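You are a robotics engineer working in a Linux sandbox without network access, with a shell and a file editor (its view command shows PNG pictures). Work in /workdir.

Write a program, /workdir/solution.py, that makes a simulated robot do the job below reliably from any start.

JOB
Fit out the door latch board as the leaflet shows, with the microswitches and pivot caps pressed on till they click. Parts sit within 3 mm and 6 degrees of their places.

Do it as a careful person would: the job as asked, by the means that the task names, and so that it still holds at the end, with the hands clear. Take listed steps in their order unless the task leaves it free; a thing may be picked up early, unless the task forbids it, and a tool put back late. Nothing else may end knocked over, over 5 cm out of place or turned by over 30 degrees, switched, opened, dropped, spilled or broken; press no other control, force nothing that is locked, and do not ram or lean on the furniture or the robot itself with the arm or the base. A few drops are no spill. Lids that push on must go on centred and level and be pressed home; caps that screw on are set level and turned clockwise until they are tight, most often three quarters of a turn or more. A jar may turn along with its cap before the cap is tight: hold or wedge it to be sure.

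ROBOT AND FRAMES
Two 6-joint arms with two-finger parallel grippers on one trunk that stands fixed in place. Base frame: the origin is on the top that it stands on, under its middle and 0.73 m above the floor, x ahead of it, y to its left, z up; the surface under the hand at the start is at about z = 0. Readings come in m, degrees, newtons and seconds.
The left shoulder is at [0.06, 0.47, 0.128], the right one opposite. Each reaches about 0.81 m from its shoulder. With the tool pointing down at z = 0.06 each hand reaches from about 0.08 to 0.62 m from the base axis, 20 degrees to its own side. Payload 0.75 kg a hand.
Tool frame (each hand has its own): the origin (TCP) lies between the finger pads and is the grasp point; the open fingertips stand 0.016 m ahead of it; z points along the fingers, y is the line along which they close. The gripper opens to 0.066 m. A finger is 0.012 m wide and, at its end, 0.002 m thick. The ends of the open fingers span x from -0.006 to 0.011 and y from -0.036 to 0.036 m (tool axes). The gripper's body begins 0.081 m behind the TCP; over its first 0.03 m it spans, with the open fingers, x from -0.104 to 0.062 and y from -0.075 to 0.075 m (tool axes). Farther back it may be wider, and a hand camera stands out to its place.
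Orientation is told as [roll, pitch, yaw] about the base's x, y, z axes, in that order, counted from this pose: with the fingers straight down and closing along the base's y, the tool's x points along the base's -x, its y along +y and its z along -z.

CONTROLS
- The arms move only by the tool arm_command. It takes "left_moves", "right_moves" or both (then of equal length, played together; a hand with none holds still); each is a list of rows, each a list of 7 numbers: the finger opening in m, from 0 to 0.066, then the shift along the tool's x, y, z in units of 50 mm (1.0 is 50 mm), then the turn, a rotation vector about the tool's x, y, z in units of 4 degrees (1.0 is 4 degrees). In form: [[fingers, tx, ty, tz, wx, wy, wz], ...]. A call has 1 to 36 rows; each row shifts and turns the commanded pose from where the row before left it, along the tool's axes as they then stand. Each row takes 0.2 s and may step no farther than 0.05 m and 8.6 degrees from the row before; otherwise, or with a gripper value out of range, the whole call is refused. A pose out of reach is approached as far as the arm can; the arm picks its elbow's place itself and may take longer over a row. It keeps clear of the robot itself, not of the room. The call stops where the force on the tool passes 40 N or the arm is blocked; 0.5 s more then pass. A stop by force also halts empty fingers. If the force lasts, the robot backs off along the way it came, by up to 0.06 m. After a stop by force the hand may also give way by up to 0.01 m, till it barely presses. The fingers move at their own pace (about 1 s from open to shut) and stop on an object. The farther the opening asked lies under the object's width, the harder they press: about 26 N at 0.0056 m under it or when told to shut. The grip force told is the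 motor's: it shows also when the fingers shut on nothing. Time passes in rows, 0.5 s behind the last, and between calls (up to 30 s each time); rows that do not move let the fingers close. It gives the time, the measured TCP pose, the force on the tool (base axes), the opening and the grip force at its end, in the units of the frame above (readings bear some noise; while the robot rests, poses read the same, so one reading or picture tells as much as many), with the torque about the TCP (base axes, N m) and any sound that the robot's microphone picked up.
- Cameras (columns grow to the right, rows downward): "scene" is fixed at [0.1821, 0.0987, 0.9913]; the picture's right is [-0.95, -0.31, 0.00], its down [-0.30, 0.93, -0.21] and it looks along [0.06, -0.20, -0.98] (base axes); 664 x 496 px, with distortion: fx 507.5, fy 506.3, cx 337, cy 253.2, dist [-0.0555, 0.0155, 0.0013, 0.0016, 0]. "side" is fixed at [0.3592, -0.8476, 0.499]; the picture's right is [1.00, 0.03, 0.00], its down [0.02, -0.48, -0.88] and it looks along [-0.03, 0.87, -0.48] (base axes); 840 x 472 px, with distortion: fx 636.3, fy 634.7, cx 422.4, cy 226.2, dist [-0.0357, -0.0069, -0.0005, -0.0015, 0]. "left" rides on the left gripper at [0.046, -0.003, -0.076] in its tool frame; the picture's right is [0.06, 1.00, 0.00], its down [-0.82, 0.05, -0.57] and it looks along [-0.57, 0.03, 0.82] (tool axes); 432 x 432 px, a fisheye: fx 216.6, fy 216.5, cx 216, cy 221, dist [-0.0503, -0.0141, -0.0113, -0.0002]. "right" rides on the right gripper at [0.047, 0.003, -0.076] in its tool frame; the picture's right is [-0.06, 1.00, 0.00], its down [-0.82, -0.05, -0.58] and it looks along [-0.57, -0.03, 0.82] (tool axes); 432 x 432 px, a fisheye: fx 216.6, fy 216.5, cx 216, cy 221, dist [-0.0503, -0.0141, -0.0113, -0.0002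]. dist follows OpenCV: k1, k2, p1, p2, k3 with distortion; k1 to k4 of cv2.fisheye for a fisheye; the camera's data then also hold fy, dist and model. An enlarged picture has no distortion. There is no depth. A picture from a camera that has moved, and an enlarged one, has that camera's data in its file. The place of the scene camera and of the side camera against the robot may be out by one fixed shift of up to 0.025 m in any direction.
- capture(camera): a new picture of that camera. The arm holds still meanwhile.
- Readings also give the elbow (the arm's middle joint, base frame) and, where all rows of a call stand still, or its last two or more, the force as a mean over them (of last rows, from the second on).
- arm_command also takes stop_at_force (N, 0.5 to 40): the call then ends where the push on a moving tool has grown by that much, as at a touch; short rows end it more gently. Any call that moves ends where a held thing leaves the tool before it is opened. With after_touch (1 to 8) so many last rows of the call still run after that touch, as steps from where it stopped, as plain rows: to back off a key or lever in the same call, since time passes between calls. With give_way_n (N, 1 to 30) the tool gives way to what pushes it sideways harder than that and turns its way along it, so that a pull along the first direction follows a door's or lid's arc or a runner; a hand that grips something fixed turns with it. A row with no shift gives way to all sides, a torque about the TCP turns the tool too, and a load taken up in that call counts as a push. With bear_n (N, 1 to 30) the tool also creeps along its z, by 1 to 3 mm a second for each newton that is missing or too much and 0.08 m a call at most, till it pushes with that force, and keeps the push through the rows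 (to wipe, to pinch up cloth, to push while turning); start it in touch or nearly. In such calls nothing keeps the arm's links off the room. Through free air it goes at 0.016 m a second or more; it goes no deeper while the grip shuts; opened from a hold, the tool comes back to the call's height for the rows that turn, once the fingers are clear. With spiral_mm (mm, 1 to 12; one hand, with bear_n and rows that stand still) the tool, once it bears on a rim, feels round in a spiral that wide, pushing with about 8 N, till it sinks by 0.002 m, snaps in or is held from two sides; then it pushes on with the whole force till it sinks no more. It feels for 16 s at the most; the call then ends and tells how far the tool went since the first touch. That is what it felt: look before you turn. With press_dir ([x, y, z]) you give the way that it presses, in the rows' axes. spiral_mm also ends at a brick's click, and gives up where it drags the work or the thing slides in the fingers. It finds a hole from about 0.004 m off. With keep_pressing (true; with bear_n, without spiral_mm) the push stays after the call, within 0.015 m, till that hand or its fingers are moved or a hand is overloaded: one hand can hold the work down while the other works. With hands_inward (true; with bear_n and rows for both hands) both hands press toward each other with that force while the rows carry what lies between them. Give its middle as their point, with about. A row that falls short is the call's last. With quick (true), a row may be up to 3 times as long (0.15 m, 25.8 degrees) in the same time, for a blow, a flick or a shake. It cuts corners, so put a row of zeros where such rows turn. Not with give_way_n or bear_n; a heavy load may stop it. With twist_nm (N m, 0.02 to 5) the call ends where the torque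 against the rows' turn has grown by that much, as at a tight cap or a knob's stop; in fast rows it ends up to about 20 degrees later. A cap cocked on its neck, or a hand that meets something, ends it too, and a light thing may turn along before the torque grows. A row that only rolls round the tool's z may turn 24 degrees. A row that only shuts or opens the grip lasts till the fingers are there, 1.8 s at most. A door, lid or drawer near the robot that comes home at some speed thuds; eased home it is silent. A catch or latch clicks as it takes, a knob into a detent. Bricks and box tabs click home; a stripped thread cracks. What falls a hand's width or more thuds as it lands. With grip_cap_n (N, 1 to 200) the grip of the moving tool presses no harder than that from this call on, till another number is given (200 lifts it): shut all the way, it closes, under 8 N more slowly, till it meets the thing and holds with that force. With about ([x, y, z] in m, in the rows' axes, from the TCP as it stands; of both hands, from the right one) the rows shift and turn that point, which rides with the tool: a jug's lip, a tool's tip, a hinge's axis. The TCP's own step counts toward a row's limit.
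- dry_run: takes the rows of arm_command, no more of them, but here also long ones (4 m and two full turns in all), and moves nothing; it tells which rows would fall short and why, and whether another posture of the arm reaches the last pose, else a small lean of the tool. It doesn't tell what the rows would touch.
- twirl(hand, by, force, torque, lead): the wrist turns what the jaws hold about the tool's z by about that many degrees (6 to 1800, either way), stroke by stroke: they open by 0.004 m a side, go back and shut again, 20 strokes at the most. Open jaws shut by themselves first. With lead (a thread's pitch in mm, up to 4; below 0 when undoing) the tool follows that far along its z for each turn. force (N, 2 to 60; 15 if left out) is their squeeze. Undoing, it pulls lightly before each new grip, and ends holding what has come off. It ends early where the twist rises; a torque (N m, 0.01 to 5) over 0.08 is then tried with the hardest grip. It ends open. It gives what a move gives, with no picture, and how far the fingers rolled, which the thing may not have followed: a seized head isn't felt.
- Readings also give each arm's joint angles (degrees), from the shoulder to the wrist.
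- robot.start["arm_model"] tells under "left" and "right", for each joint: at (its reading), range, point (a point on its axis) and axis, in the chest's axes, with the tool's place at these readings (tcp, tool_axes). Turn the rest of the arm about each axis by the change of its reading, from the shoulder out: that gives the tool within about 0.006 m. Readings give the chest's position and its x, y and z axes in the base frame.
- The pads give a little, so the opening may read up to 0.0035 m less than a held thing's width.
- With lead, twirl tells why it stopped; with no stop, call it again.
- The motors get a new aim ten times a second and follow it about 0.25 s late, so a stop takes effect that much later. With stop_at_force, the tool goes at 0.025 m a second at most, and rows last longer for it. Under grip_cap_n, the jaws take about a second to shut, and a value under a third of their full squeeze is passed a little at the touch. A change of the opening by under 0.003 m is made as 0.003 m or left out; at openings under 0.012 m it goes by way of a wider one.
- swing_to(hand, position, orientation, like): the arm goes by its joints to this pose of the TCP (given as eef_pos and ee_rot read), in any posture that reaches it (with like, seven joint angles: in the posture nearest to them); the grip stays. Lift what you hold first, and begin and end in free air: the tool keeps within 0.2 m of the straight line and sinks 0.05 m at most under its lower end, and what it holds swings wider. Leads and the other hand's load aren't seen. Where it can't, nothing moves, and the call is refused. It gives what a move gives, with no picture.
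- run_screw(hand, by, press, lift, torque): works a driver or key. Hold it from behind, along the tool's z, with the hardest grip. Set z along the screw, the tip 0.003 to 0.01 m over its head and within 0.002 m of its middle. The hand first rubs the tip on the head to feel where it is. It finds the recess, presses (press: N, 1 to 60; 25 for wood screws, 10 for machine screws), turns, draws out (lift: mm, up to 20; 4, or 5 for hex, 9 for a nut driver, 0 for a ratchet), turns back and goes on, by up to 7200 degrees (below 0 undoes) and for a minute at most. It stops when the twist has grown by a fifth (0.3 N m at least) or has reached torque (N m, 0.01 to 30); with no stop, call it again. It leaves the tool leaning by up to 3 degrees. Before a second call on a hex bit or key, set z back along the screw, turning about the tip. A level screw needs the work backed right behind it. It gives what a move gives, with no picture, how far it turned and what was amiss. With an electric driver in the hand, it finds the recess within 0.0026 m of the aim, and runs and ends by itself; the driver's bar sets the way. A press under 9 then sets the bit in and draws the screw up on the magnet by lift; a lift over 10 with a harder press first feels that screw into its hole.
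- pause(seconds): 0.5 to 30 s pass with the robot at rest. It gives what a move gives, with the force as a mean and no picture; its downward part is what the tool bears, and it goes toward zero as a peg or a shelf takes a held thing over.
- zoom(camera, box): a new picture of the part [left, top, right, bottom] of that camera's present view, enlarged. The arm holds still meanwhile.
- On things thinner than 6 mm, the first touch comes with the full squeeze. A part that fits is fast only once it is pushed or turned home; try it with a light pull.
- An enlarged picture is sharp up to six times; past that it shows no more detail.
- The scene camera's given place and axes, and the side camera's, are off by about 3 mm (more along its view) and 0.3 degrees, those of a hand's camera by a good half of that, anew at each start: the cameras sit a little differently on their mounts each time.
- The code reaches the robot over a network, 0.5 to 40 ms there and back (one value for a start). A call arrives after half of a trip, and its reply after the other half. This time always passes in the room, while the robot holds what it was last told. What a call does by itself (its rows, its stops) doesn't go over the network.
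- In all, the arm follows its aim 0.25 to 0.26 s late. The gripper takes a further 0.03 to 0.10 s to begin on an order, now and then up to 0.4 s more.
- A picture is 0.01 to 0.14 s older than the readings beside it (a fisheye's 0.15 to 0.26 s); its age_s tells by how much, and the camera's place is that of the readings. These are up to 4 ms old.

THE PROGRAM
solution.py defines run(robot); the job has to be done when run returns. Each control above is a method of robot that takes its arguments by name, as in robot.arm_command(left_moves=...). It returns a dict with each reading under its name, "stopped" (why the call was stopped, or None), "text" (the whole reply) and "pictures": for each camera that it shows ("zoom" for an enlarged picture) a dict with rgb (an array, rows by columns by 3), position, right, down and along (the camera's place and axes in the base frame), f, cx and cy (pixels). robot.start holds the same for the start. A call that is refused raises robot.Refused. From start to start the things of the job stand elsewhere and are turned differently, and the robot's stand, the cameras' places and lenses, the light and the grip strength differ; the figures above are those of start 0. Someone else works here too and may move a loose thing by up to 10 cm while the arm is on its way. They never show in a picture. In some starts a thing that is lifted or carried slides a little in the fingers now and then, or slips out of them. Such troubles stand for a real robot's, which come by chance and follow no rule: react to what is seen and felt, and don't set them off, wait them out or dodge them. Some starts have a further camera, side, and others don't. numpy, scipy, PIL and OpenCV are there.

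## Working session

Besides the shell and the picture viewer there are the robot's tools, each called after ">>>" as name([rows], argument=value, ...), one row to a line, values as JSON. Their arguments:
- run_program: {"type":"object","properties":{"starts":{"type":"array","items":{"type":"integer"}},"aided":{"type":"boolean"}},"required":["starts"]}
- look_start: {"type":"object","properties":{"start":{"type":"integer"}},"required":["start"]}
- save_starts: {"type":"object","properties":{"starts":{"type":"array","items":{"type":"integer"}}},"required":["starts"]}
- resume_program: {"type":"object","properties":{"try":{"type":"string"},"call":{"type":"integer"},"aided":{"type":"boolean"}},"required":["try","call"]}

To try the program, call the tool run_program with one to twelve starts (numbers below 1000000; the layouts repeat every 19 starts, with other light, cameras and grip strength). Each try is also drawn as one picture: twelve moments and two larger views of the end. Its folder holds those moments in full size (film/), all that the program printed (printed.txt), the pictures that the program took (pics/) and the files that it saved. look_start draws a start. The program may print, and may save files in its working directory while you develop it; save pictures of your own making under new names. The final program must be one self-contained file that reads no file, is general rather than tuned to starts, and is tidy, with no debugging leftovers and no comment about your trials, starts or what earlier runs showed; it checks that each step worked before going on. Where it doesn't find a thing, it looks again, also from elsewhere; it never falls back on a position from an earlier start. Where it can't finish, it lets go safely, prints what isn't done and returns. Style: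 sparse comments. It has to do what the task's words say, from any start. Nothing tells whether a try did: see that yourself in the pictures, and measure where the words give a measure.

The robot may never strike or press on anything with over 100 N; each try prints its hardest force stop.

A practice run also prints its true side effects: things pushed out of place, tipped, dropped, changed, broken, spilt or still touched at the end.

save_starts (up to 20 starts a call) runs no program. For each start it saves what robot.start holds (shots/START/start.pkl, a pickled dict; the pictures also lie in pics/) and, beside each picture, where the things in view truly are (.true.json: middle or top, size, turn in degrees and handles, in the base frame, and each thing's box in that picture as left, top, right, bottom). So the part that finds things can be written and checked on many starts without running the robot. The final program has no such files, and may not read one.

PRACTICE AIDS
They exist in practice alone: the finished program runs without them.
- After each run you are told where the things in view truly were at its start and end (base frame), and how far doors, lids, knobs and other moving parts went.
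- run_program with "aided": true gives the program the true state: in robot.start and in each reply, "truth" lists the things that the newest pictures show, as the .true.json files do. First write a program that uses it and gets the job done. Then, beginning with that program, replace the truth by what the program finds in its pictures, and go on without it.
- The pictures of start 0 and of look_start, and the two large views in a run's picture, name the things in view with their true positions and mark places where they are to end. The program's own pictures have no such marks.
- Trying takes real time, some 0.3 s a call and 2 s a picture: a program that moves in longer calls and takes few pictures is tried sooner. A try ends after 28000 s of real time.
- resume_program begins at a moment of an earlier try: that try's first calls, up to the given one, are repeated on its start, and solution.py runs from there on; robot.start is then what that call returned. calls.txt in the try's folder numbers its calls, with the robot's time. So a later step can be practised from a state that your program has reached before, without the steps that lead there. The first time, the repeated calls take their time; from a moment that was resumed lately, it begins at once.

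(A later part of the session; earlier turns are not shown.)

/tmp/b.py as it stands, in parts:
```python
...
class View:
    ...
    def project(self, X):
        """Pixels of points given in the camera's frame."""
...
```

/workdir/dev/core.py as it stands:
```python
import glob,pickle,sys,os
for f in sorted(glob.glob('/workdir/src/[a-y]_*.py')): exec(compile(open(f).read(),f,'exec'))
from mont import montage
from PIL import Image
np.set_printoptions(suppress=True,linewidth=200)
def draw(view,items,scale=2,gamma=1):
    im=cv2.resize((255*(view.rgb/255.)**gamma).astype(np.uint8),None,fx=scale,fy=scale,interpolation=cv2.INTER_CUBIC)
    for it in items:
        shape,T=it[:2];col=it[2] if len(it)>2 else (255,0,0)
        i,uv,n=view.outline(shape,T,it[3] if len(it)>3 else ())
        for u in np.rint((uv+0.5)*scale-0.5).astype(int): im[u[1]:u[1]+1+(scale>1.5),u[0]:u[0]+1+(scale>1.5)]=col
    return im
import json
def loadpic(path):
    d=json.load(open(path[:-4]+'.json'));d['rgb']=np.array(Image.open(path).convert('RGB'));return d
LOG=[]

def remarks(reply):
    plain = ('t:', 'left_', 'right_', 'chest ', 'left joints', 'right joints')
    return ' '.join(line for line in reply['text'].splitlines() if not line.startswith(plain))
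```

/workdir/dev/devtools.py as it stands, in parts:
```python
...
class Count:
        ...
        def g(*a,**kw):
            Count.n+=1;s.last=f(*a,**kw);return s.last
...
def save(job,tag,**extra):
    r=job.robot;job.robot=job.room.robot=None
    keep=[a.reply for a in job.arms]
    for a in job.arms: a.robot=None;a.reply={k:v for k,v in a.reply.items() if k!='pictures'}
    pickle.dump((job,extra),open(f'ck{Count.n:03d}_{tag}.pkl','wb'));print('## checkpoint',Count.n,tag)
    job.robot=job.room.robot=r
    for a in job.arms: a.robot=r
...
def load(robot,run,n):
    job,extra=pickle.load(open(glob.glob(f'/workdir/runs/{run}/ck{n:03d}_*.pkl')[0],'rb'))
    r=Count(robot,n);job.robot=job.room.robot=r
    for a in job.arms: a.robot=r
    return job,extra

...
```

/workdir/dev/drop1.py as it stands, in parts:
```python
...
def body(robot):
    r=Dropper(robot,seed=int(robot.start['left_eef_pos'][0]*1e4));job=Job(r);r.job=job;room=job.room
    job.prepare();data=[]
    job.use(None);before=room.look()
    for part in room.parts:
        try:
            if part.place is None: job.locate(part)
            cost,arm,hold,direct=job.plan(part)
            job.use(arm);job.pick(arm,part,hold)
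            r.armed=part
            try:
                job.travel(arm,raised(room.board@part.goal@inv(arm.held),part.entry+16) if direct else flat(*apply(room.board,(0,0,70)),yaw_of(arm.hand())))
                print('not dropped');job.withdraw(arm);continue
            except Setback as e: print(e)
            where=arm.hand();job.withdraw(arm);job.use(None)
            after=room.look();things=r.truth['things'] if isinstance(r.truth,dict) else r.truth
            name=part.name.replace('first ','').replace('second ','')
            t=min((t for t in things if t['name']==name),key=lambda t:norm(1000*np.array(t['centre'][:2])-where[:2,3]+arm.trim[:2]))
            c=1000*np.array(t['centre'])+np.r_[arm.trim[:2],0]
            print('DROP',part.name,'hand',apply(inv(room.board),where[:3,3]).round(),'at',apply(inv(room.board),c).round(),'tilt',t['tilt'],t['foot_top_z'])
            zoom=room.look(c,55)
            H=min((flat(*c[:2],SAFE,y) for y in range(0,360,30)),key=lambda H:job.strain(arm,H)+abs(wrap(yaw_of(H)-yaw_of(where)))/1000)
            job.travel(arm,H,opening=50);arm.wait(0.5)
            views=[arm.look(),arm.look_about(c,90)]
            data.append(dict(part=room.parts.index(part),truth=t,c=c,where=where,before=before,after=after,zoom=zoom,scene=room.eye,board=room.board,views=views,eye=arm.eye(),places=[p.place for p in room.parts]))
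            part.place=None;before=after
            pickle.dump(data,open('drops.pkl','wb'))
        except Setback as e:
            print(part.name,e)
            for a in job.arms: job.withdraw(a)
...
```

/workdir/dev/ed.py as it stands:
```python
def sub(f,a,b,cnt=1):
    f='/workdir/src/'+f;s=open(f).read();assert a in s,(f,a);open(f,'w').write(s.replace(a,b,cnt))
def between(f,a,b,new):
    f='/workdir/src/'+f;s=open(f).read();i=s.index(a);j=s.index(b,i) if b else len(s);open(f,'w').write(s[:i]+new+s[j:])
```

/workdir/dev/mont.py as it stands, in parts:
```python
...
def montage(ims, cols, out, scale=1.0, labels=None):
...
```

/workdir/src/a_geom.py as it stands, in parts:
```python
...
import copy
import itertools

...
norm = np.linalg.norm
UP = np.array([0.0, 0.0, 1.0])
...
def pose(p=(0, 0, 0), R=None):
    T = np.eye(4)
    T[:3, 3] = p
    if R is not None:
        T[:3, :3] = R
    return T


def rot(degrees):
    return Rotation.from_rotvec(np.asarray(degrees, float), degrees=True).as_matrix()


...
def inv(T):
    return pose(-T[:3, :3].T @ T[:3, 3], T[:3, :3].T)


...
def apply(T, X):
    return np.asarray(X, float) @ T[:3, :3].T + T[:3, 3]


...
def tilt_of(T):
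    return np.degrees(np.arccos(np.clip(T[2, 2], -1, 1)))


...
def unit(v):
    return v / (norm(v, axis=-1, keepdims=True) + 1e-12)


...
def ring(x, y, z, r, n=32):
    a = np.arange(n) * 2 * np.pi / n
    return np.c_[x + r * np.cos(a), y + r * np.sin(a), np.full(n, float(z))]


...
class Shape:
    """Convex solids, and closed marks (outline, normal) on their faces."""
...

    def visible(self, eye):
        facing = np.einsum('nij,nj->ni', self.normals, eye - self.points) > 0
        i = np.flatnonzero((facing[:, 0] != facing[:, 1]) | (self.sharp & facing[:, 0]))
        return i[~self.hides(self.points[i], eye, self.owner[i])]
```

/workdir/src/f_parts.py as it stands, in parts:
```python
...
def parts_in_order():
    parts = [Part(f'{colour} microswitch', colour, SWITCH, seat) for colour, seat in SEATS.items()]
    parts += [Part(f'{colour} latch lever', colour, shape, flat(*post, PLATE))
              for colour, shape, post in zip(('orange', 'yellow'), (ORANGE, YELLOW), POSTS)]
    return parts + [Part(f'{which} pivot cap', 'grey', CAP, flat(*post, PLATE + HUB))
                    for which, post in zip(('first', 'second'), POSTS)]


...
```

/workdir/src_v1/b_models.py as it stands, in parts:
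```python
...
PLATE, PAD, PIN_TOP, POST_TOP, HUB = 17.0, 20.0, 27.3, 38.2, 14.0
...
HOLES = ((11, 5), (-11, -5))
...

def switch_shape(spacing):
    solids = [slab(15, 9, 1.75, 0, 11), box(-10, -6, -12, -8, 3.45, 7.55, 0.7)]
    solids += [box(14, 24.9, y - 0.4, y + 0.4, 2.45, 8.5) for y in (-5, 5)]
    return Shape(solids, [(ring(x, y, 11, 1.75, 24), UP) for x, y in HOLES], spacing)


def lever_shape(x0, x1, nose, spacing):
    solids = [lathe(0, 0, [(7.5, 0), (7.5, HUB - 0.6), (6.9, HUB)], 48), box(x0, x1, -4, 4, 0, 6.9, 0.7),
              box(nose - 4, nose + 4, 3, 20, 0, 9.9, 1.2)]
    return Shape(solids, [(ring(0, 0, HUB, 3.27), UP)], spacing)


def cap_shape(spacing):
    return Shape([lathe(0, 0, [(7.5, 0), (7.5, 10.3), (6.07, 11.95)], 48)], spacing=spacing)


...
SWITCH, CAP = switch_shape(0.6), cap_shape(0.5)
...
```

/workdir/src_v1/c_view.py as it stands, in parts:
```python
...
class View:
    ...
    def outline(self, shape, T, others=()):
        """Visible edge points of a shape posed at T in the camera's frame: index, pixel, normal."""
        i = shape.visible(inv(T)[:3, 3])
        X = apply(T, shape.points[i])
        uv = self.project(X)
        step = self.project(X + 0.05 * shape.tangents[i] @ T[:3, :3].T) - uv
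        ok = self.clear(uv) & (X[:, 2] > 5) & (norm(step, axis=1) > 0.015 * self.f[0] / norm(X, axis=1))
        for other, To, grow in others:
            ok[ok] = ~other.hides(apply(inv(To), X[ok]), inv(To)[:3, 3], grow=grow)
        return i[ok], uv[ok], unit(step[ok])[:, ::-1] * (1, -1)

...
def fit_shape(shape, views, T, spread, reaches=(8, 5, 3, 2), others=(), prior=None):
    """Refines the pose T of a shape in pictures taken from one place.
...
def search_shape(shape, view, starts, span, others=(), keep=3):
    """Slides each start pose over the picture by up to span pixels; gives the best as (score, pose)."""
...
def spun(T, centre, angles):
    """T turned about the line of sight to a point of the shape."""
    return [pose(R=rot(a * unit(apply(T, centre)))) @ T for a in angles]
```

>>> run_program(starts=[4001,4002,4003,4004,4005,4006,4007,4008], aided=true)

```text
start 4001: the program ran to its end; ended at 418 s after 320 calls; force stops 0; side effects: none; picture: runs/025_start4001/film.png
truly, at the start (base frame, m): orange latch lever middle [0.15, -0.157, 0.007], turned 63.0 degrees; yellow latch lever middle [0.432, 0.044, 0.007], turned -26.0 degrees; grey microswitch middle [0.36, 0.223, 0.006], turned 72.0 degrees; red microswitch middle [0.138, 0.156, 0.006], turned 156.0 degrees; blue microswitch middle [0.155, -0.048, 0.006], turned -150.0 degrees; pivot cap middle [0.411, -0.107, 0.006], turned -111.0 degrees; pivot cap middle [0.352, -0.273, 0.006], turned -140.0 degrees; leaflet middle [0.586, 0.057, 0.133], turned -90.0 degrees; diode carton middle [0.589, -0.34, 0.025], turned -99.0 degrees; fan wheel middle [0.324, 0.381, 0.024], turned -90.0 degrees; terminal cover middle [0.209, 0.39, 0.007], turned -90.0 degrees;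 coupler carton middle [0.579, -0.47, 0.03], turned -87.0 degrees; fuse carton middle [0.589, 0.34, 0.018], turned -84.0 degrees; foot carton middle [0.689, -0.33, 0.025], turned -86.0 degrees; orange thrust collar middle [0.209, 0.445, 0.004], turned -90.0 degrees; thumb nut middle [0.339, 0.48, 0.01], turned -90.0 degrees
truly, at the end (base frame, m): orange latch lever middle [0.226, -0.051, 0.009], turned 91.0 degrees; yellow latch lever middle [0.293, -0.029, 0.023], turned -74.0 degrees; grey microswitch middle [0.334, 0.172, 0.012], turned -92.0 degrees; red microswitch middle [0.233, 0.042, 0.006], turned 18.0 degrees; blue microswitch middle [0.243, -0.096, 0.006], turned 93.0 degrees; pivot cap middle [0.406, -0.07, 0.007], turned -127.0 degrees; pivot cap middle [0.327, -0.18, 0.006], turned 174.0 degrees; terminal cover middle [0.209, 0.39, 0.007], turned -90.0 degrees; orange thrust collar middle [0.209, 0.445, 0.004], turned -90.0 degrees; blue spacer middle [0.209, 0.49, 0.01], turned -90.0 degrees; blue spacer middle [0.209, 0.535, 0.01], turned -90.0 degrees; fan wheel middle [0.324, 0.381, 0.024], turned -90.0 degrees; gold bearing strap middle [0.274, 0.51, 0.006], turned -95.0 degrees; thumb nut middle [0.339, 0.48, 0.01], turned -90.0 degrees; thumb nut middle [0.339, 0.535, 0.01], turned -90.0 degrees; diode carton middle [0.589, -0.34, 0.025], turned -99.0 degrees

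start 4002: the program ran to its end; ended at 437 s after 326 calls; force stops 0; side effects: none; picture: runs/025_start4002/film.png
truly, at the start (base frame, m): orange latch lever middle [0.141, -0.077, 0.007], turned -157.0 degrees; yellow latch lever middle [0.444, 0.067, 0.007], turned 59.0 degrees; grey microswitch middle [0.152, 0.263, 0.006], turned -98.0 degrees; red microswitch middle [0.38, 0.001, 0.006], turned 3.0 degrees; blue microswitch middle [0.42, -0.063, 0.006], turned 36.0 degrees; pivot cap middle [0.206, 0.087, 0.006], turned 99.0 degrees; pivot cap middle [0.47, -0.157, 0.006], turned 165.0 degrees; fan wheel middle [0.324, 0.381, 0.024], turned -90.0 degrees; leaflet middle [0.61, 0.024, 0.133], turned -91.0 degrees; terminal cover middle [0.209, 0.39, 0.007], turned -90.0 degrees; diode carton middle [0.589, -0.34, 0.025], turned -99.0 degrees; orange thrust collar middle [0.209, 0.445, 0.004], turned -90.0 degrees; fuse carton middle [0.589, 0.34, 0.018], turned -84.0 degrees; thumb nut middle [0.339, 0.48, 0.01], turned -90.0 degrees; blue spacer middle [0.209, 0.49, 0.01], turned -90.0 degrees; gold bearing strap middle [0.274, 0.51, 0.006], turned -95.0 degrees
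truly, at the end (base frame, m): orange latch lever middle [0.197, -0.015, 0.007], turned -137.0 degrees; yellow latch lever middle [0.367, -0.004, 0.017], turned -45.0 degrees; grey microswitch middle [0.15, 0.264, 0.006], turned -102.0 degrees; red microswitch middle [0.327, -0.026, 0.025], turned 166.0 degrees; blue microswitch middle [0.401, -0.076, 0.006], turned -105.0 degrees; pivot cap middle [0.237, 0.031, 0.007], turned -2.0 degrees; pivot cap middle [0.413, -0.1, 0.006], turned 165.0 degrees; terminal cover middle [0.209, 0.39, 0.007], turned -90.0 degrees; fan wheel middle [0.324, 0.381, 0.024], turned -90.0 degrees; leaflet middle [0.61, 0.024, 0.133], turned -91.0 degrees; orange thrust collar middle [0.209, 0.445, 0.004], turned -90.0 degrees; new mica cover middle [0.339, -0.735, 0.006], turned -86.0 degrees; coupler carton middle [0.579, -0.47, 0.03], turned -87.0 degrees; diode carton middle [0.589, -0.34, 0.025], turned -99.0 degrees

start 4003: the program ran to its end; ended at 342 s after 264 calls; force stops 0; side effects: none; picture: runs/025_start4003/film.png
truly, at the start (base frame, m): orange latch lever middle [0.294, -0.226, 0.007], turned -53.0 degrees; yellow latch lever middle [0.198, 0.004, 0.007], turned -118.0 degrees; grey microswitch middle [0.175, 0.245, 0.006], turned 85.0 degrees; red microswitch middle [0.36, -0.337, 0.006], turned -83.0 degrees; blue microswitch middle [0.356, 0.154, 0.006], turned 69.0 degrees; pivot cap middle [0.416, -0.226, 0.006], turned -113.0 degrees; pivot cap middle [0.27, -0.023, 0.006], turned -112.0 degrees; fan wheel middle [0.374, 0.331, 0.024], turned -90.0 degrees; terminal cover middle [0.259, 0.34, 0.007], turned -90.0 degrees; orange thrust collar middle [0.259, 0.395, 0.004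], turned -90.0 degrees; thumb nut middle [0.389, 0.43, 0.01], turned -90.0 degrees; blue spacer middle [0.259, 0.44, 0.01], turned -90.0 degrees; leaflet middle [0.656, -0.047, 0.133], turned -88.0 degrees; gold bearing strap middle [0.324, 0.46, 0.006], turned -95.0 degrees; fuse carton middle [0.639, 0.29, 0.018], turned -84.0 degrees; thumb nut middle [0.389, 0.485, 0.01], turned -90.0 degrees
truly, at the end (base frame, m): orange latch lever middle [0.292, -0.229, 0.007], turned -54.0 degrees; yellow latch lever middle [0.271, -0.067, 0.007], turned -130.0 degrees; grey microswitch middle [0.347, 0.157, 0.017], turned 107.0 degrees; red microswitch middle [0.436, -0.348, 0.006], turned -78.0 degrees; blue microswitch middle [0.356, 0.156, 0.006], turned 72.0 degrees; pivot cap middle [0.361, -0.109, 0.023], turned 10.0 degrees; pivot cap middle [0.311, -0.055, 0.018], turned -155.0 degrees; blue spacer middle [0.259, 0.44, 0.01], turned -90.0 degrees; orange thrust collar middle [0.259, 0.395, 0.004], turned -90.0 degrees; blue spacer middle [0.259, 0.485, 0.01], turned -90.0 degrees; terminal cover middle [0.259, 0.34, 0.007], turned -90.0 degrees; gold bearing strap middle [0.324, 0.46, 0.006], turned -95.0 degrees; fan wheel middle [0.374, 0.331, 0.024], turned -90.0 degrees; thumb nut middle [0.389, 0.43, 0.01], turned -90.0 degrees; thumb nut middle [0.389, 0.485, 0.01], turned -90.0 degrees; fan bracket middle [0.354, 0.61, 0.049], turned -90.0 degrees

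start 4004: the program ran to its end; ended at 378 s after 304 calls; force stops 0; side effects: none; picture: runs/025_start4004/film.png
truly, at the start (base frame, m): orange latch lever middle [0.294, -0.206, 0.007], turned 117.0 degrees; yellow latch lever middle [0.485, -0.046, 0.007], turned -71.0 degrees; grey microswitch middle [0.237, 0.172, 0.006], turned -102.0 degrees; red microswitch middle [0.448, 0.076, 0.006], turned -47.0 degrees; blue microswitch middle [0.219, 0.0, 0.006], turned -105.0 degrees; pivot cap middle [0.356, -0.219, 0.006], turned -15.0 degrees; pivot cap middle [0.418, -0.178, 0.006], turned 143.0 degrees; leaflet middle [0.651, 0.019, 0.133], turned -85.0 degrees; fan wheel middle [0.374, 0.381, 0.024], turned -90.0 degrees; diode carton middle [0.639, -0.34, 0.025], turned -99.0 degrees; terminal cover middle [0.259, 0.39, 0.007], turned -90.0 degrees; orange thrust collar middle [0.259, 0.445, 0.004], turned -90.0 degrees; coupler carton middle [0.629, -0.47, 0.03], turned -87.0 degrees; fuse carton middle [0.639, 0.34, 0.018], turned -84.0 degrees; thumb nut middle [0.389, 0.48, 0.01], turned -90.0 degrees; foot carton middle [0.739, -0.33, 0.025], turned -86.0 degrees
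truly, at the end (base frame, m): orange latch lever middle [0.302, -0.15, 0.007], turned -180.0 degrees; yellow latch lever middle [0.433, -0.013, 0.007], turned -84.0 degrees; grey microswitch middle [0.333, 0.109, 0.022], turned -106.0 degrees; red microswitch middle [0.439, 0.082, 0.006], turned -48.0 degrees; blue microswitch middle [0.212, -0.003, 0.006], turned -103.0 degrees; pivot cap middle [0.314, -0.126, 0.007], turned 0.0 degrees; pivot cap middle [0.36, 0.036, 0.023], turned 108.0 degrees; terminal cover middle [0.259, 0.39, 0.007], turned -90.0 degrees; orange thrust collar middle [0.259, 0.445, 0.004], turned -90.0 degrees; blue spacer middle [0.259, 0.49, 0.01], turned -90.0 degrees; blue spacer middle [0.259, 0.535, 0.01], turned -90.0 degrees; fan wheel middle [0.374, 0.381, 0.024], turned -90.0 degrees; gold bearing strap middle [0.324, 0.51, 0.006], turned -95.0 degrees; thumb nut middle [0.389, 0.48, 0.01], turned -90.0 degrees; thumb nut middle [0.389, 0.535, 0.01], turned -90.0 degrees; leaflet middle [0.651, 0.019, 0.133], turned -85.0 degrees

start 4005: the program ran to its end; ended at 395 s after 318 calls; force stops 0; side effects: none; picture: runs/025_start4005/film.png
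truly, at the start (base frame, m): orange latch lever middle [0.258, -0.278, 0.007], turned 157.0 degrees; yellow latch lever middle [0.231, -0.039, 0.007], turned -133.0 degrees; grey microswitch middle [0.467, 0.036, 0.006], turned 35.0 degrees; red microswitch middle [0.196, -0.122, 0.006], turned -101.0 degrees; blue microswitch middle [0.438, 0.115, 0.006], turned -114.0 degrees; pivot cap middle [0.293, -0.046, 0.006], turned -10.0 degrees; pivot cap middle [0.329, -0.232, 0.006], turned -93.0 degrees; leaflet middle [0.629, -0.059, 0.133], turned -83.0 degrees; diode carton middle [0.639, -0.39, 0.025], turned -99.0 degrees; fan wheel middle [0.374, 0.331, 0.024], turned -90.0 degrees; terminal cover middle [0.259, 0.34, 0.007], turned -90.0 degrees; orange thrust collar middle [0.259, 0.395, 0.004], turned -90.0 degrees; coupler carton middle [0.629, -0.52, 0.03], turned -87.0 degrees
truly, at the end (base frame, m): orange latch lever middle [0.288, -0.023, 0.014], turned -153.0 degrees; yellow latch lever middle [0.232, -0.038, 0.007], turned -134.0 degrees; grey microswitch middle [0.447, -0.011, 0.006], turned 34.0 degrees; red microswitch middle [0.226, -0.109, 0.006], turned -110.0 degrees; blue microswitch middle [0.47, 0.012, 0.006], turned -170.0 degrees; pivot cap middle [0.353, -0.091, 0.022], turned -102.0 degrees; pivot cap middle [0.373, -0.073, 0.023], turned 129.0 degrees; blue spacer middle [0.259, 0.44, 0.01], turned -90.0 degrees; blue spacer middle [0.259, 0.485, 0.01], turned -90.0 degrees; orange thrust collar middle [0.259, 0.395, 0.004], turned -90.0 degrees; terminal cover middle [0.259, 0.34, 0.007], turned -90.0 degrees; leaflet middle [0.629, -0.059, 0.133], turned -83.0 degrees; gold bearing strap middle [0.324, 0.46, 0.006], turned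 -95.0 degrees; fan wheel middle [0.374, 0.331, 0.024], turned -90.0 degrees; thumb nut middle [0.389, 0.43, 0.01], turned -90.0 degrees; thumb nut middle [0.389, 0.485, 0.01], turned -90.0 degrees

start 4006: the program ran to its end; ended at 371 s after 283 calls; force stops 0; side effects: none; picture: runs/025_start4006/film.png
truly, at the start (base frame, m): orange latch lever middle [0.109, -0.326, 0.007], turned 110.0 degrees; yellow latch lever middle [0.263, 0.136, 0.007], turned 89.0 degrees; grey microswitch middle [0.214, -0.026, 0.006], turned 13.0 degrees; red microswitch middle [0.451, -0.404, 0.006], turned 100.0 degrees; blue microswitch middle [0.379, 0.144, 0.006], turned 126.0 degrees; pivot cap middle [0.222, -0.068, 0.006], turned 166.0 degrees; pivot cap middle [0.319, -0.374, 0.006], turned -142.0 degrees; thumb nut middle [0.389, 0.435, 0.01], turned -90.0 degrees; fan bracket middle [0.354, 0.56, 0.049], turned -90.0 degrees; thumb nut middle [0.389, 0.38, 0.01], turned -90.0 degrees; gold bearing strap middle [0.324, 0.41, 0.006], turned -95.0 degrees; blue spacer middle [0.259, 0.435, 0.01], turned -90.0 degrees; blue spacer middle [0.259, 0.39, 0.01], turned -90.0 degrees; fan wheel middle [0.374, 0.281, 0.024], turned -90.0 degrees; leaflet middle [0.628, 0.56, 0.133], turned -90.0 degrees; orange thrust collar middle [0.259, 0.345, 0.004], turned -90.0 degrees
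truly, at the end (base frame, m): orange latch lever middle [0.109, -0.329, 0.007], turned 105.0 degrees; yellow latch lever middle [0.195, 0.046, 0.007], turned 71.0 degrees; grey microswitch middle [0.285, -0.021, 0.006], turned -31.0 degrees; red microswitch middle [0.35, -0.234, 0.012], turned 150.0 degrees; blue microswitch middle [0.23, 0.048, 0.006], turned 110.0 degrees; pivot cap middle [0.229, -0.08, 0.006], turned 178.0 degrees; pivot cap middle [0.335, -0.185, 0.022], turned -124.0 degrees; blue spacer middle [0.259, 0.435, 0.01], turned -90.0 degrees; blue spacer middle [0.259, 0.39, 0.01], turned -90.0 degrees; orange thrust collar middle [0.259, 0.345, 0.004], turned -90.0 degrees; gold bearing strap middle [0.324, 0.41, 0.006], turned -95.0 degrees; terminal cover middle [0.259, 0.29, 0.007], turned -90.0 degrees; thumb nut middle [0.389, 0.435, 0.01], turned -90.0 degrees; thumb nut middle [0.389, 0.38, 0.01], turned -90.0 degrees; fan bracket middle [0.354, 0.56, 0.049], turned -90.0 degrees; fan wheel middle [0.374, 0.281, 0.024], turned -90.0 degrees

start 4007: the program ran to its end; ended at 391 s after 301 calls; force stops 0; side effects: none; picture: runs/025_start4007/film.png
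truly, at the start (base frame, m): orange latch lever middle [0.296, -0.268, 0.007], turned -66.0 degrees; yellow latch lever middle [0.279, 0.137, 0.007], turned -137.0 degrees; grey microswitch middle [0.258, 0.037, 0.006], turned -10.0 degrees; red microswitch middle [0.47, 0.016, 0.006], turned 30.0 degrees; blue microswitch middle [0.17, 0.118, 0.006], turned 140.0 degrees; pivot cap middle [0.488, -0.226, 0.006], turned -16.0 degrees; pivot cap middle [0.173, -0.058, 0.006], turned -1.0 degrees; fan wheel middle [0.374, 0.331, 0.024], turned -90.0 degrees; leaflet middle [0.656, 0.0, 0.133], turned -87.0 degrees; terminal cover middle [0.259, 0.34, 0.007], turned -90.0 degrees; diode carton middle [0.639, -0.39, 0.025], turned -99.0 degrees; orange thrust collar middle [0.259, 0.395, 0.004], turned -90.0 degrees; thumb nut middle [0.389, 0.43, 0.01], turned -90.0 degrees; fuse carton middle [0.639, 0.29, 0.018], turned -84.0 degrees; blue spacer middle [0.259, 0.44, 0.01], turned -90.0 degrees
truly, at the end (base frame, m): orange latch lever middle [0.344, -0.096, 0.027], turned -71.0 degrees; yellow latch lever middle [0.272, 0.133, 0.007], turned -133.0 degrees; grey microswitch middle [0.283, 0.04, 0.006], turned -27.0 degrees; red microswitch middle [0.479, 0.018, 0.006], turned 12.0 degrees; blue microswitch middle [0.296, 0.034, 0.017], turned -60.0 degrees; pivot cap middle [0.441, -0.078, 0.006], turned -119.0 degrees; pivot cap middle [0.218, -0.114, 0.007], turned -52.0 degrees; blue spacer middle [0.259, 0.44, 0.01], turned -90.0 degrees; blue spacer middle [0.259, 0.485, 0.01], turned -90.0 degrees; orange thrust collar middle [0.259, 0.395, 0.004], turned -90.0 degrees; terminal cover middle [0.259, 0.34, 0.007], turned -90.0 degrees; gold bearing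 strap middle [0.324, 0.46, 0.006], turned -95.0 degrees; fan wheel middle [0.374, 0.331, 0.024], turned -90.0 degrees; thumb nut middle [0.389, 0.43, 0.01], turned -90.0 degrees; thumb nut middle [0.389, 0.485, 0.01], turned -90.0 degrees; fan bracket middle [0.354, 0.61, 0.049], turned -90.0 degrees

start 4008: the program ran to its end; ended at 355 s after 269 calls; force stops 0; side effects: none; picture: runs/025_start4008/film.png
truly, at the start (base frame, m): orange latch lever middle [0.275, -0.115, 0.007], turned -16.0 degrees; yellow latch lever middle [0.117, 0.218, 0.007], turned 16.0 degrees; grey microswitch middle [0.217, 0.05, 0.006], turned 29.0 degrees; red microswitch middle [0.094, 0.017, 0.006], turned -60.0 degrees; blue microswitch middle [0.425, 0.324, 0.006], turned 132.0 degrees; pivot cap middle [0.502, -0.067, 0.006], turned 52.0 degrees; pivot cap middle [0.304, -0.2, 0.006], turned -54.0 degrees; fan wheel middle [0.374, 0.431, 0.024], turned -90.0 degrees; terminal cover middle [0.259, 0.44, 0.007], turned -90.0 degrees; leaflet middle [0.673, 0.08, 0.133], turned -92.0 degrees; diode carton middle [0.639, -0.29, 0.025], turned -99.0 degrees; orange thrust collar middle [0.259, 0.495, 0.004], turned -90.0 degrees; thumb nut middle [0.389, 0.53, 0.01], turned -90.0 degrees; blue spacer middle [0.259, 0.54, 0.01], turned -90.0 degrees
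truly, at the end (base frame, m): orange latch lever middle [0.218, -0.025, 0.007], turned -17.0 degrees; yellow latch lever middle [0.191, 0.153, 0.007], turned -16.0 degrees; grey microswitch middle [0.256, 0.153, 0.006], turned -163.0 degrees; red microswitch middle [0.136, 0.028, 0.006], turned -71.0 degrees; blue microswitch middle [0.405, 0.231, 0.006], turned -165.0 degrees; pivot cap middle [0.25, 0.051, 0.006], turned -56.0 degrees; pivot cap middle [0.376, -0.216, 0.006], turned -55.0 degrees; terminal cover middle [0.259, 0.44, 0.007], turned -90.0 degrees; fan wheel middle [0.374, 0.431, 0.024], turned -90.0 degrees; gold bearing strap middle [0.324, 0.56, 0.006], turned -95.0 degrees; thumb nut middle [0.389, 0.53, 0.01], turned -90.0 degrees; thumb nut middle [0.389, 0.585, 0.01], turned -90.0 degrees; diode carton middle [0.639, -0.29, 0.025], turned -99.0 degrees; fan bracket middle [0.354, 0.71, 0.049], turned -90.0 degrees; coupler carton middle [0.629, -0.42, 0.03], turned -87.0 degrees; foot carton middle [0.739, -0.28, 0.025], turned -86.0 degrees
```

```bash
cd /workdir && grep -h DROP\  runs/025_*/out.txt | cut -c1-150; grep -c "not dropped" runs/025_*/out.txt
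```

```text
DROP grey microswitch hand [-89.  25.  72.] at [-148.   23.   12.] tilt 18 [0.0, 0.023]
DROP red microswitch hand [-16. -37.  61.] at [-19. -78.   6.] tilt 180 [0.0, 0.011]
DROP blue microswitch hand [ 82. -14.  70.] at [113. -76.   9.] tilt 137 [-0.002, 0.02]
DROP orange latch lever hand [ 5. -3. 61.] at [ 68. -90.   9.] tilt 21 [-0.005, 0.024]
DROP yellow latch lever hand [-28. -74.  54.] at [ 53. -18.  23.] tilt 0 [0.016, 0.03]
DROP first pivot cap hand [23. 13. 57.] at [87. 90.  7.] tilt 90 [-0.002, 0.017]
DROP second pivot cap hand [139.   2.  62.] at [197.  11.   6.] tilt 0 [0.0, 0.012]
DROP grey microswitch hand [-213. -122.   69.] at [-247. -165.    6.] tilt 0 [0.0, 0.011]
DROP red microswitch hand [ 57. -76.  61.] at [42. 15. 25.] tilt 90 [0.013, 0.038]
DROP blue microswitch hand [89. 26. 53.] at [92. 89.  6.] tilt 0 [0.0, 0.011]
DROP orange latch lever hand [ -2. -68.  53.] at [  32. -117.    7.] tilt 0 [0.0, 0.014]
DROP yellow latch lever hand [ 43. -14.  51.] at [20. 53. 17.] tilt 26 [-0.004, 0.038]
DROP first pivot cap hand [57. 47. 62.] at [116. 101.   6.] tilt 0 [0.0, 0.012]
DROP second pivot cap hand [ 29. -32.  60.] at [-14. -77.   7.] tilt 90 [-0.002, 0.017]
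DROP grey microswitch hand [-92.   1.  71.] at [-188.   -8.   17.] tilt 180 [0.011, 0.022]
DROP orange latch lever hand [153. -48.  63.] at [203. -74.   7.] tilt 0 [0.0, 0.014]
DROP yellow latch lever hand [ 56. -18.  54.] at [ 41. -96.   7.] tilt 169 [-0.006, 0.02]
DROP first pivot cap hand [12.  1. 60.] at [83. -6. 23.] tilt 86 [0.013, 0.034]
DROP second pivot cap hand [ 43. -29.  54.] at [ 29. -56.  18.] tilt 0 [0.012, 0.024]
DROP grey microswitch hand [-77.  18.  71.] at [-93. -24.  22.] tilt 0 [0.016, 0.027]
DROP red microswitch hand [-17.  36.  60.] at [-66.  82.   6.] tilt 0 [0.0, 0.011]
DROP blue microswitch hand [ 61. -46.  66.] at [  27. -143.    6.] tilt 180 [0.0, 0.011]
DROP orange latch lever hand [ 50. -17.  61.] at [174. -53.   7.] tilt 0 [0.0, 0.014]
DROP yellow latch lever hand [ 4.  0. 60.] at [37. 78.  7.] tilt 0 [0.0, 0.014]
DROP first pivot cap hand [ 4. -2. 59.] at [-12.   5.  23.] tilt 90 [0.013, 0.034]
DROP second pivot cap hand [ 96. -13.  61.] at [150. -41.   7.] tilt 90 [-0.002, 0.017]
DROP red microswitch hand [ 47. -68.  62.] at [  77. -134.    6.] tilt 0 [0.0, 0.011]
DROP blue microswitch hand [-25.  11.  60.] at [-39. 115.   6.] tilt 180 [0.0, 0.011]
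DROP orange latch lever hand [-28. -17.  58.] at [ -9. -72.  14.] tilt 14 [-0.001, 0.029]
DROP yellow latch lever hand [  20. -101.   58.] at [   6. -128.    7.] tilt 0 [0.0, 0.014]
DROP first pivot cap hand [-18. -18.  59.] at [ 14. -67.   6.] tilt 0 [0.0, 0.012]
DROP second pivot cap hand [ 70. -93.  57.] at [59. -7. 22.] tilt 180 [0.016, 0.028]
DROP grey microswitch hand [-68. -38.  66.] at [-65. -78.   6.] tilt 0 [0.0, 0.011]
DROP red microswitch hand [53. 12. 63.] at [147. -12.  12.] tilt 25 [-0.003, 0.026]
DROP orange latch lever hand [ 202. -229.   66.] at [ 243. -253.    7.] tilt 0 [0.0, 0.014]
DROP first pivot cap hand [ 35. -23.  61.] at [ 98. -27.  22.] tilt 0 [0.016, 0.028]
DROP second pivot cap hand [   7. -107.   57.] at [  -6. -133.    6.] tilt 0 [0.0, 0.012]
DROP grey microswitch hand [-72. -42.  71.] at [-69. -82.   6.] tilt 0 [0.0, 0.011]
DROP blue microswitch hand [-1. -2. 58.] at [-63. -69.  17.] tilt 178 [0.011, 0.023]
DROP orange latch lever hand [  9. -22.  61.] at [ 67. -13.  27.] tilt 22 [0.014, 0.04]
DROP first pivot cap hand [-36. -16.  58.] at [49. 84.  6.] tilt 0 [0.0, 0.012]
DROP second pivot cap hand [ 50. -44.  61.] at [  85. -139.    7.] tilt 90 [-0.003, 0.018]
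DROP grey microswitch hand [-58.  -8.  70.] at [ -80. -108.    6.] tilt 180 [0.0, 0.011]
DROP red microswitch hand [  27. -150.   61.] at [  45. -228.    6.] tilt 0 [0.0, 0.011]
DROP blue microswitch hand [-75.  17.  61.] at [-158.   41.    6.] tilt 0 [0.0, 0.011]
DROP yellow latch lever hand [ -41. -128.   63.] at [ -80. -173.    7.] tilt 0 [0.0, 0.014]
runs/025_start4001/out.txt:1
runs/025_start4002/out.txt:1
runs/025_start4003/out.txt:0
runs/025_start4004/out.txt:0
runs/025_start4005/out.txt:1
runs/025_start4006/out.txt:0
runs/025_start4007/out.txt:0
runs/025_start4008/out.txt:0
```

```bash
cd /workdir/dev && cat mont.py && cat > t26.py <<'E'
from devtools import *
D=[d for f in sorted(glob.glob('/workdir/runs/025_*/drops.pkl')) for d in pickle.load(open(f,'rb'))]
pickle.dump(D,open('drops.pkl','wb'))
print(len(D),D[0]['views'][1].rgb.shape,D[0]['zoom'].rgb.shape)
ims=[]
for k,d in enumerate(D):
    t=d['truth']
    if t['tilt']>0 or t['foot_top_z'][0]>0.005:
        v=d['views'][1];uv=v.project(apply(inv(d['eye']),d['c']))[0];n=150
        im=cv2.getRectSubPix(v.rgb,(2*n,2*n),tuple(map(float,uv)));im=cv2.resize(im,(240,240),interpolation=cv2.INTER_AREA)
        cv2.putText(im,f"{k} t{t['tilt']}",(4,16),0,0.55,(255,0,255),2);ims.append(im)
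while len(ims)%7: ims.append(ims[0]*0)
Image.fromarray(np.vstack([np.hstack(ims[i:i+7]) for i in range(0,len(ims),7)])).save('../v/drops.jpg',quality=90)
E
OMP_NUM_THREADS=1 python t26.py
```

```text
import sys, numpy as np
from PIL import Image, ImageDraw
def montage(ims, cols, out, scale=1.0, labels=None):
    ims=[Image.fromarray(i) if isinstance(i,np.ndarray) else (Image.open(i).convert('RGB') if isinstance(i,str) else i) for i in ims]
    if scale!=1: ims=[i.resize((int(i.width*scale),int(i.height*scale)),Image.LANCZOS) for i in ims]
    w=max(i.width for i in ims);h=max(i.height for i in ims)
    rows=(len(ims)+cols-1)//cols
    M=Image.new('RGB',(w*cols,h*rows))
    d=ImageDraw.Draw(M)
    for k,i in enumerate(ims):
        M.paste(i,((k%cols)*w,(k//cols)*h))
        if labels: d.text(((k%cols)*w+3,(k//cols)*h+3),str(labels[k]),fill=(255,255,0))
    M.save(out)
43 (432, 432, 3) (498, 664, 3)
```

View /workdir/v/drops.jpg

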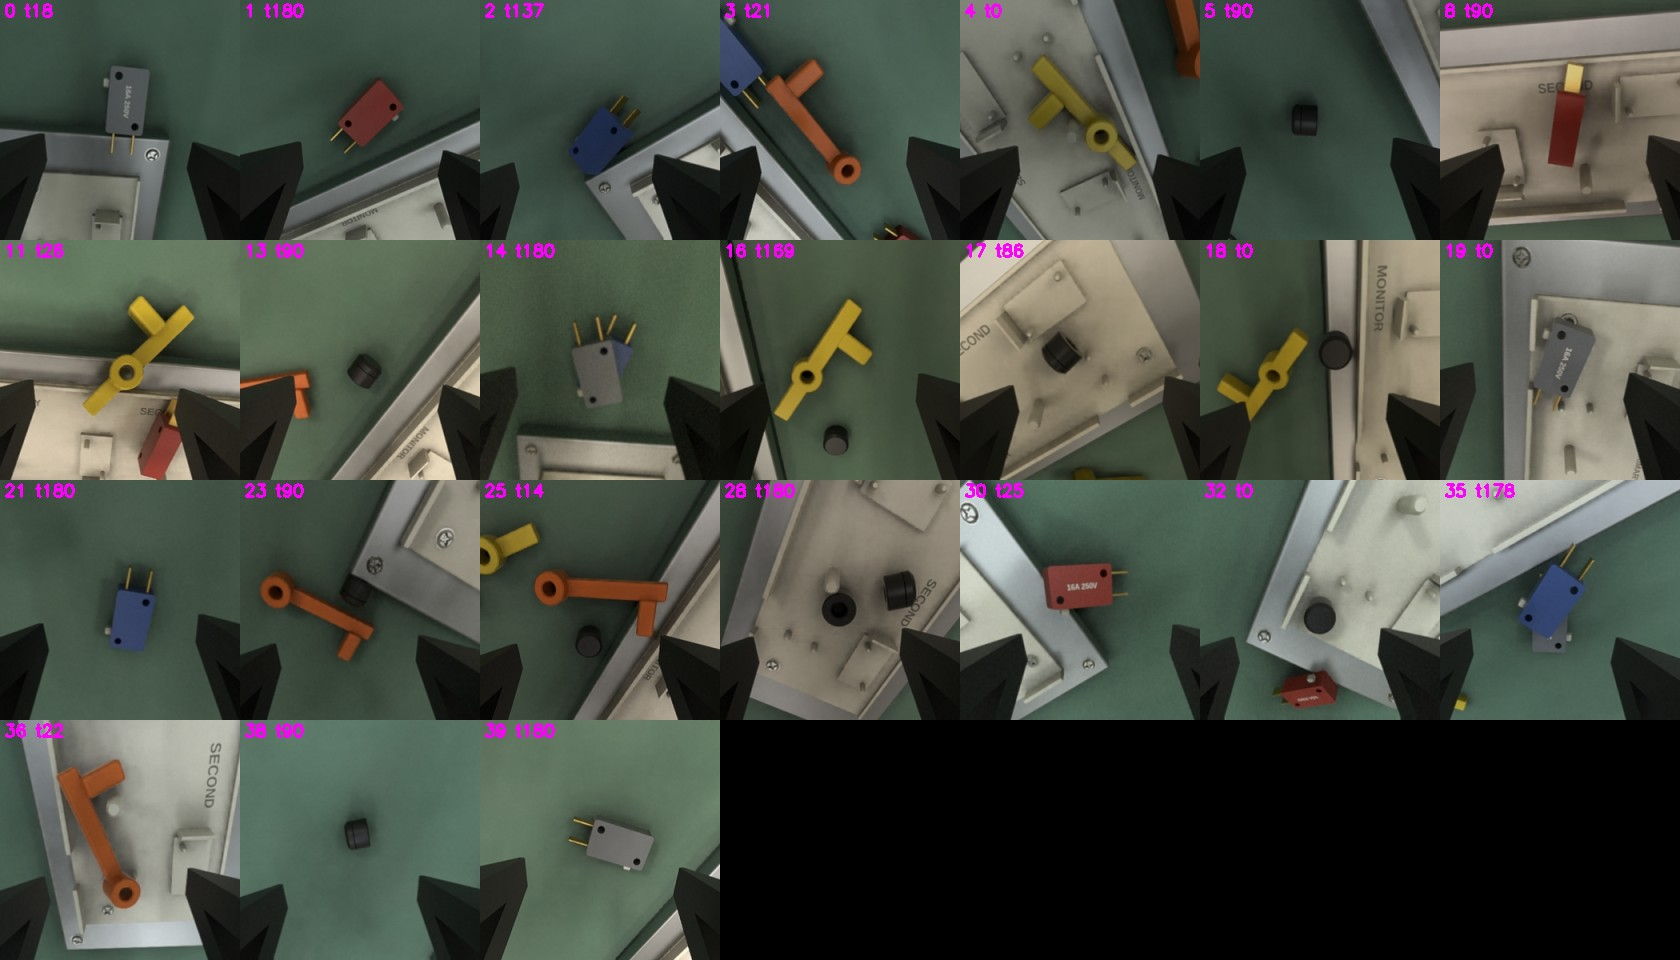

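```bash
cd /workdir && rm -rf src_v2 && cp -r src src_v2 && cd dev && cat > t27.py <<'E'
from devtools import *
D=pickle.load(open('drops.pkl','rb'))
ims=[]
for k in (28,5,13,38,17,18,32,6):
    d=D[k];v=d['views'][1];uv=v.project(apply(inv(d['eye']),d['c']))[0]
    im=cv2.getRectSubPix(v.rgb,(80,80),tuple(map(float,uv)));im=cv2.resize(im,(320,320),interpolation=cv2.INTER_CUBIC)
    ims.append((255*(im/255.)**0.55).astype(np.uint8));print(k,d['truth']['tilt'],v.f[0]/norm(apply(inv(d['eye']),d['c'])))
montage(ims,4,'../v/caps.png')
E
OMP_NUM_THREADS=1 python t27.py
```

```text
28 180 2.646292463945179
5 90 2.4577291208853005
13 90 2.397746751806252
38 90 2.153823286396575
17 86 2.7051015370686113
18 0 2.5178246701478058
32 0 2.5248339339217316
6 0 2.183898810375814
```

View /workdir/v/caps.png

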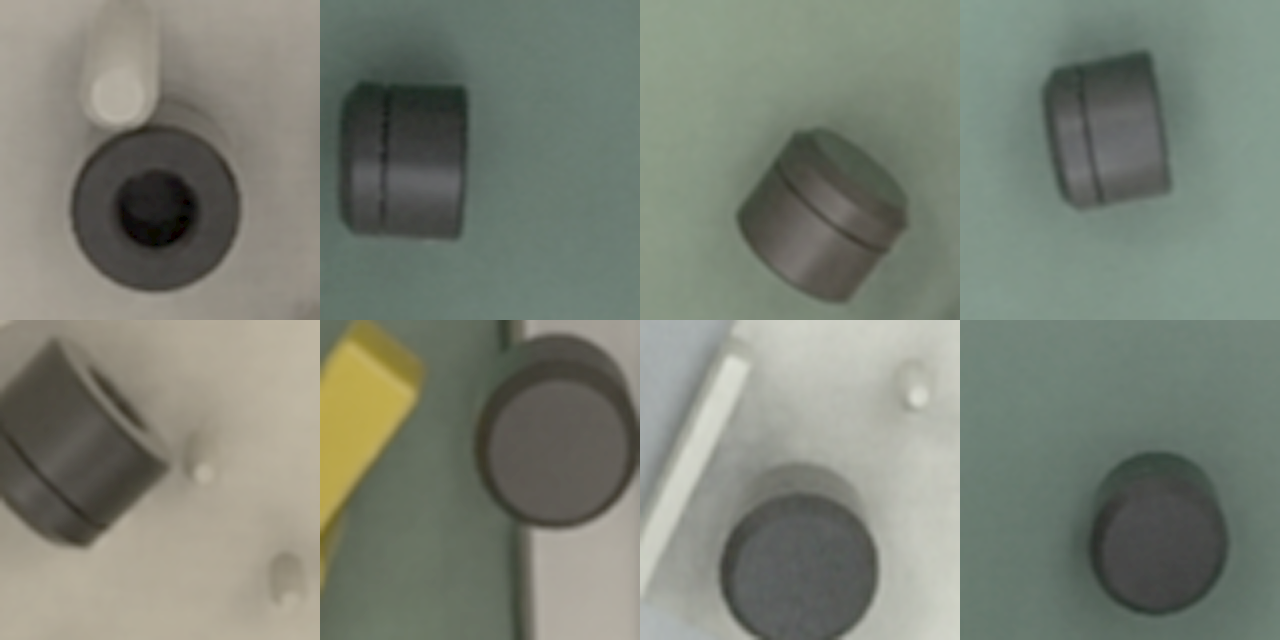

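```bash
cd /workdir/dev && python - <<'E'
from ed import *
sub('b_models.py',"""    return Shape(solids, [(ring(x, y, 11, 1.75, 24), UP) for x, y in HOLES], spacing)""",
"""    return Shape(solids, [mark for x, y in HOLES for mark in bore(x, y, 11, 1.75)], spacing)""")
sub('b_models.py',"Shape(solids, [(ring(0, 0, HUB, 3.27), UP)], spacing)","Shape(solids, bore(0, 0, HUB, 3.27), spacing)")
sub('b_models.py',"48)], spacing=spacing)","48)], bore(0, 0, 0, 3.6)[:1], spacing)")
sub('b_models.py',"def switch_shape(","""def bore(x, y, height, r):
    return [(ring(x, y, 0, r, 24), -UP), (ring(x, y, height, r, 24), UP)]


def switch_shape(""")
sub('a_geom.py',"""    def visible(self, eye):
        facing""","""    @functools.lru_cache(64)
    def visible(self, *eye):
        eye = np.array(eye)
        facing""")
sub('a_geom.py',"import itertools","import functools\nimport itertools")
sub('c_view.py',"shape.visible(inv(T)[:3, 3])","shape.visible(*inv(T)[:3, 3].round(3))")
E
cat > t28.py <<'E'
from devtools import *
import time
D=pickle.load(open('drops.pkl','rb'));P=parts_in_order()
def swing(a,b):
    return Rotation.align_vectors([b],[a])[0].as_matrix()
def any_pose(part,view,eye,centre,span,keep=14):
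    X=apply(inv(eye),centre)
    if part.shape is CAP: sides=[rot([0,a,0])@UP for a in range(0,181,12)]
    else:
        k=np.arange(130)+0.5;z=1-2*k/130;sides=np.c_[np.sqrt(1-z*z)*np.cos(2.39996*k),np.sqrt(1-z*z)*np.sin(2.39996*k),z]
    found=[]
    for s in sides:
        T=pose(X,swing(s,-unit(X)))@pose(-part.shape.centre)
        r=search_shape(part.shape,view,spun(T,part.shape.centre,range(0,360,12 if part.shape is CAP else 9)),span*view.f[0]/norm(X),keep=2)
        found+=[(sc*len(view.outline(part.shape,T)[0])**0.3,T) for sc,T in r]
    found.sort(key=lambda r:-r[0])
    spread=(8,8,8,12,12,0.01 if part.shape is CAP else 12)
    fits=[]
    for _,T in found[:keep]:
        f=fit_shape(part.shape,[view],T,spread,(10,7,5))
        fits.append(fit_shape(part.shape,[view],f.T,spread,(5,3,2),prior=T))
    return sorted(fits,key=lambda f:-f.count*(f.quality-0.4))
if __name__=='__main__':
    ims=[];rng=np.random.default_rng(0)
    for k,d in enumerate(D):
        part=P[d['part']];v=d['views'][1];t0=time.time()
        c=d['c']+np.r_[rng.normal(0,4,2),0];c[2]=rng.choice([7,22]) if 10<c[2]<20 else 7 if c[2]<10 else 22
        F=any_pose(part,v,d['eye'],c,14);f=F[0];W=d['eye']@f.T
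        oth=[g for g in F if (g.T[:3,2]@f.T[:3,2])<0.7]
        print(k,part.name[:12],'true',d['truth']['tilt'],'got %.0f'%tilt_of(W),'q %.2f n %d s %.0f'%(f.quality,f.count,f.count*(f.quality-.4)),'low %.1f'%apply(W,part.shape.vertices)[:,2].min(),'dz %.1f'%(apply(W,part.shape.centre)[2]-d['c'][2]),
          '| next',*(['%.0f q %.2f s %.0f'%(tilt_of(d['eye']@g.T),g.quality,g.count*(g.quality-.4)) for g in oth[:1]]),'%.1fs'%(time.time()-t0),'BAD'*(abs(tilt_of(W)-d['truth']['tilt'])>12),flush=True)
E
OMP_NUM_THREADS=1 python t28.py
```

```text
Traceback (most recent call last):
  File "/workdir/dev/t28.py", line 31, in <module>
    '| next',*(['%.0f q %.2f s %.0f'%(tilt_of(d['eye']@g.T),g.quality,g.count*(g.quality-.4)) for g in oth[:1]]),'%.1fs'%(time.time()-t0),'BAD'*(abs(tilt_of(W)-d['truth']['tilt'])>12),flush=True)
                                                                                                                                          ~~~~~^^~~~~~~~~~~~~~~~~~~~~~~~~~~~~~~~~~~~~~~
TypeError: can't multiply sequence by non-int of type 'numpy.bool'
```

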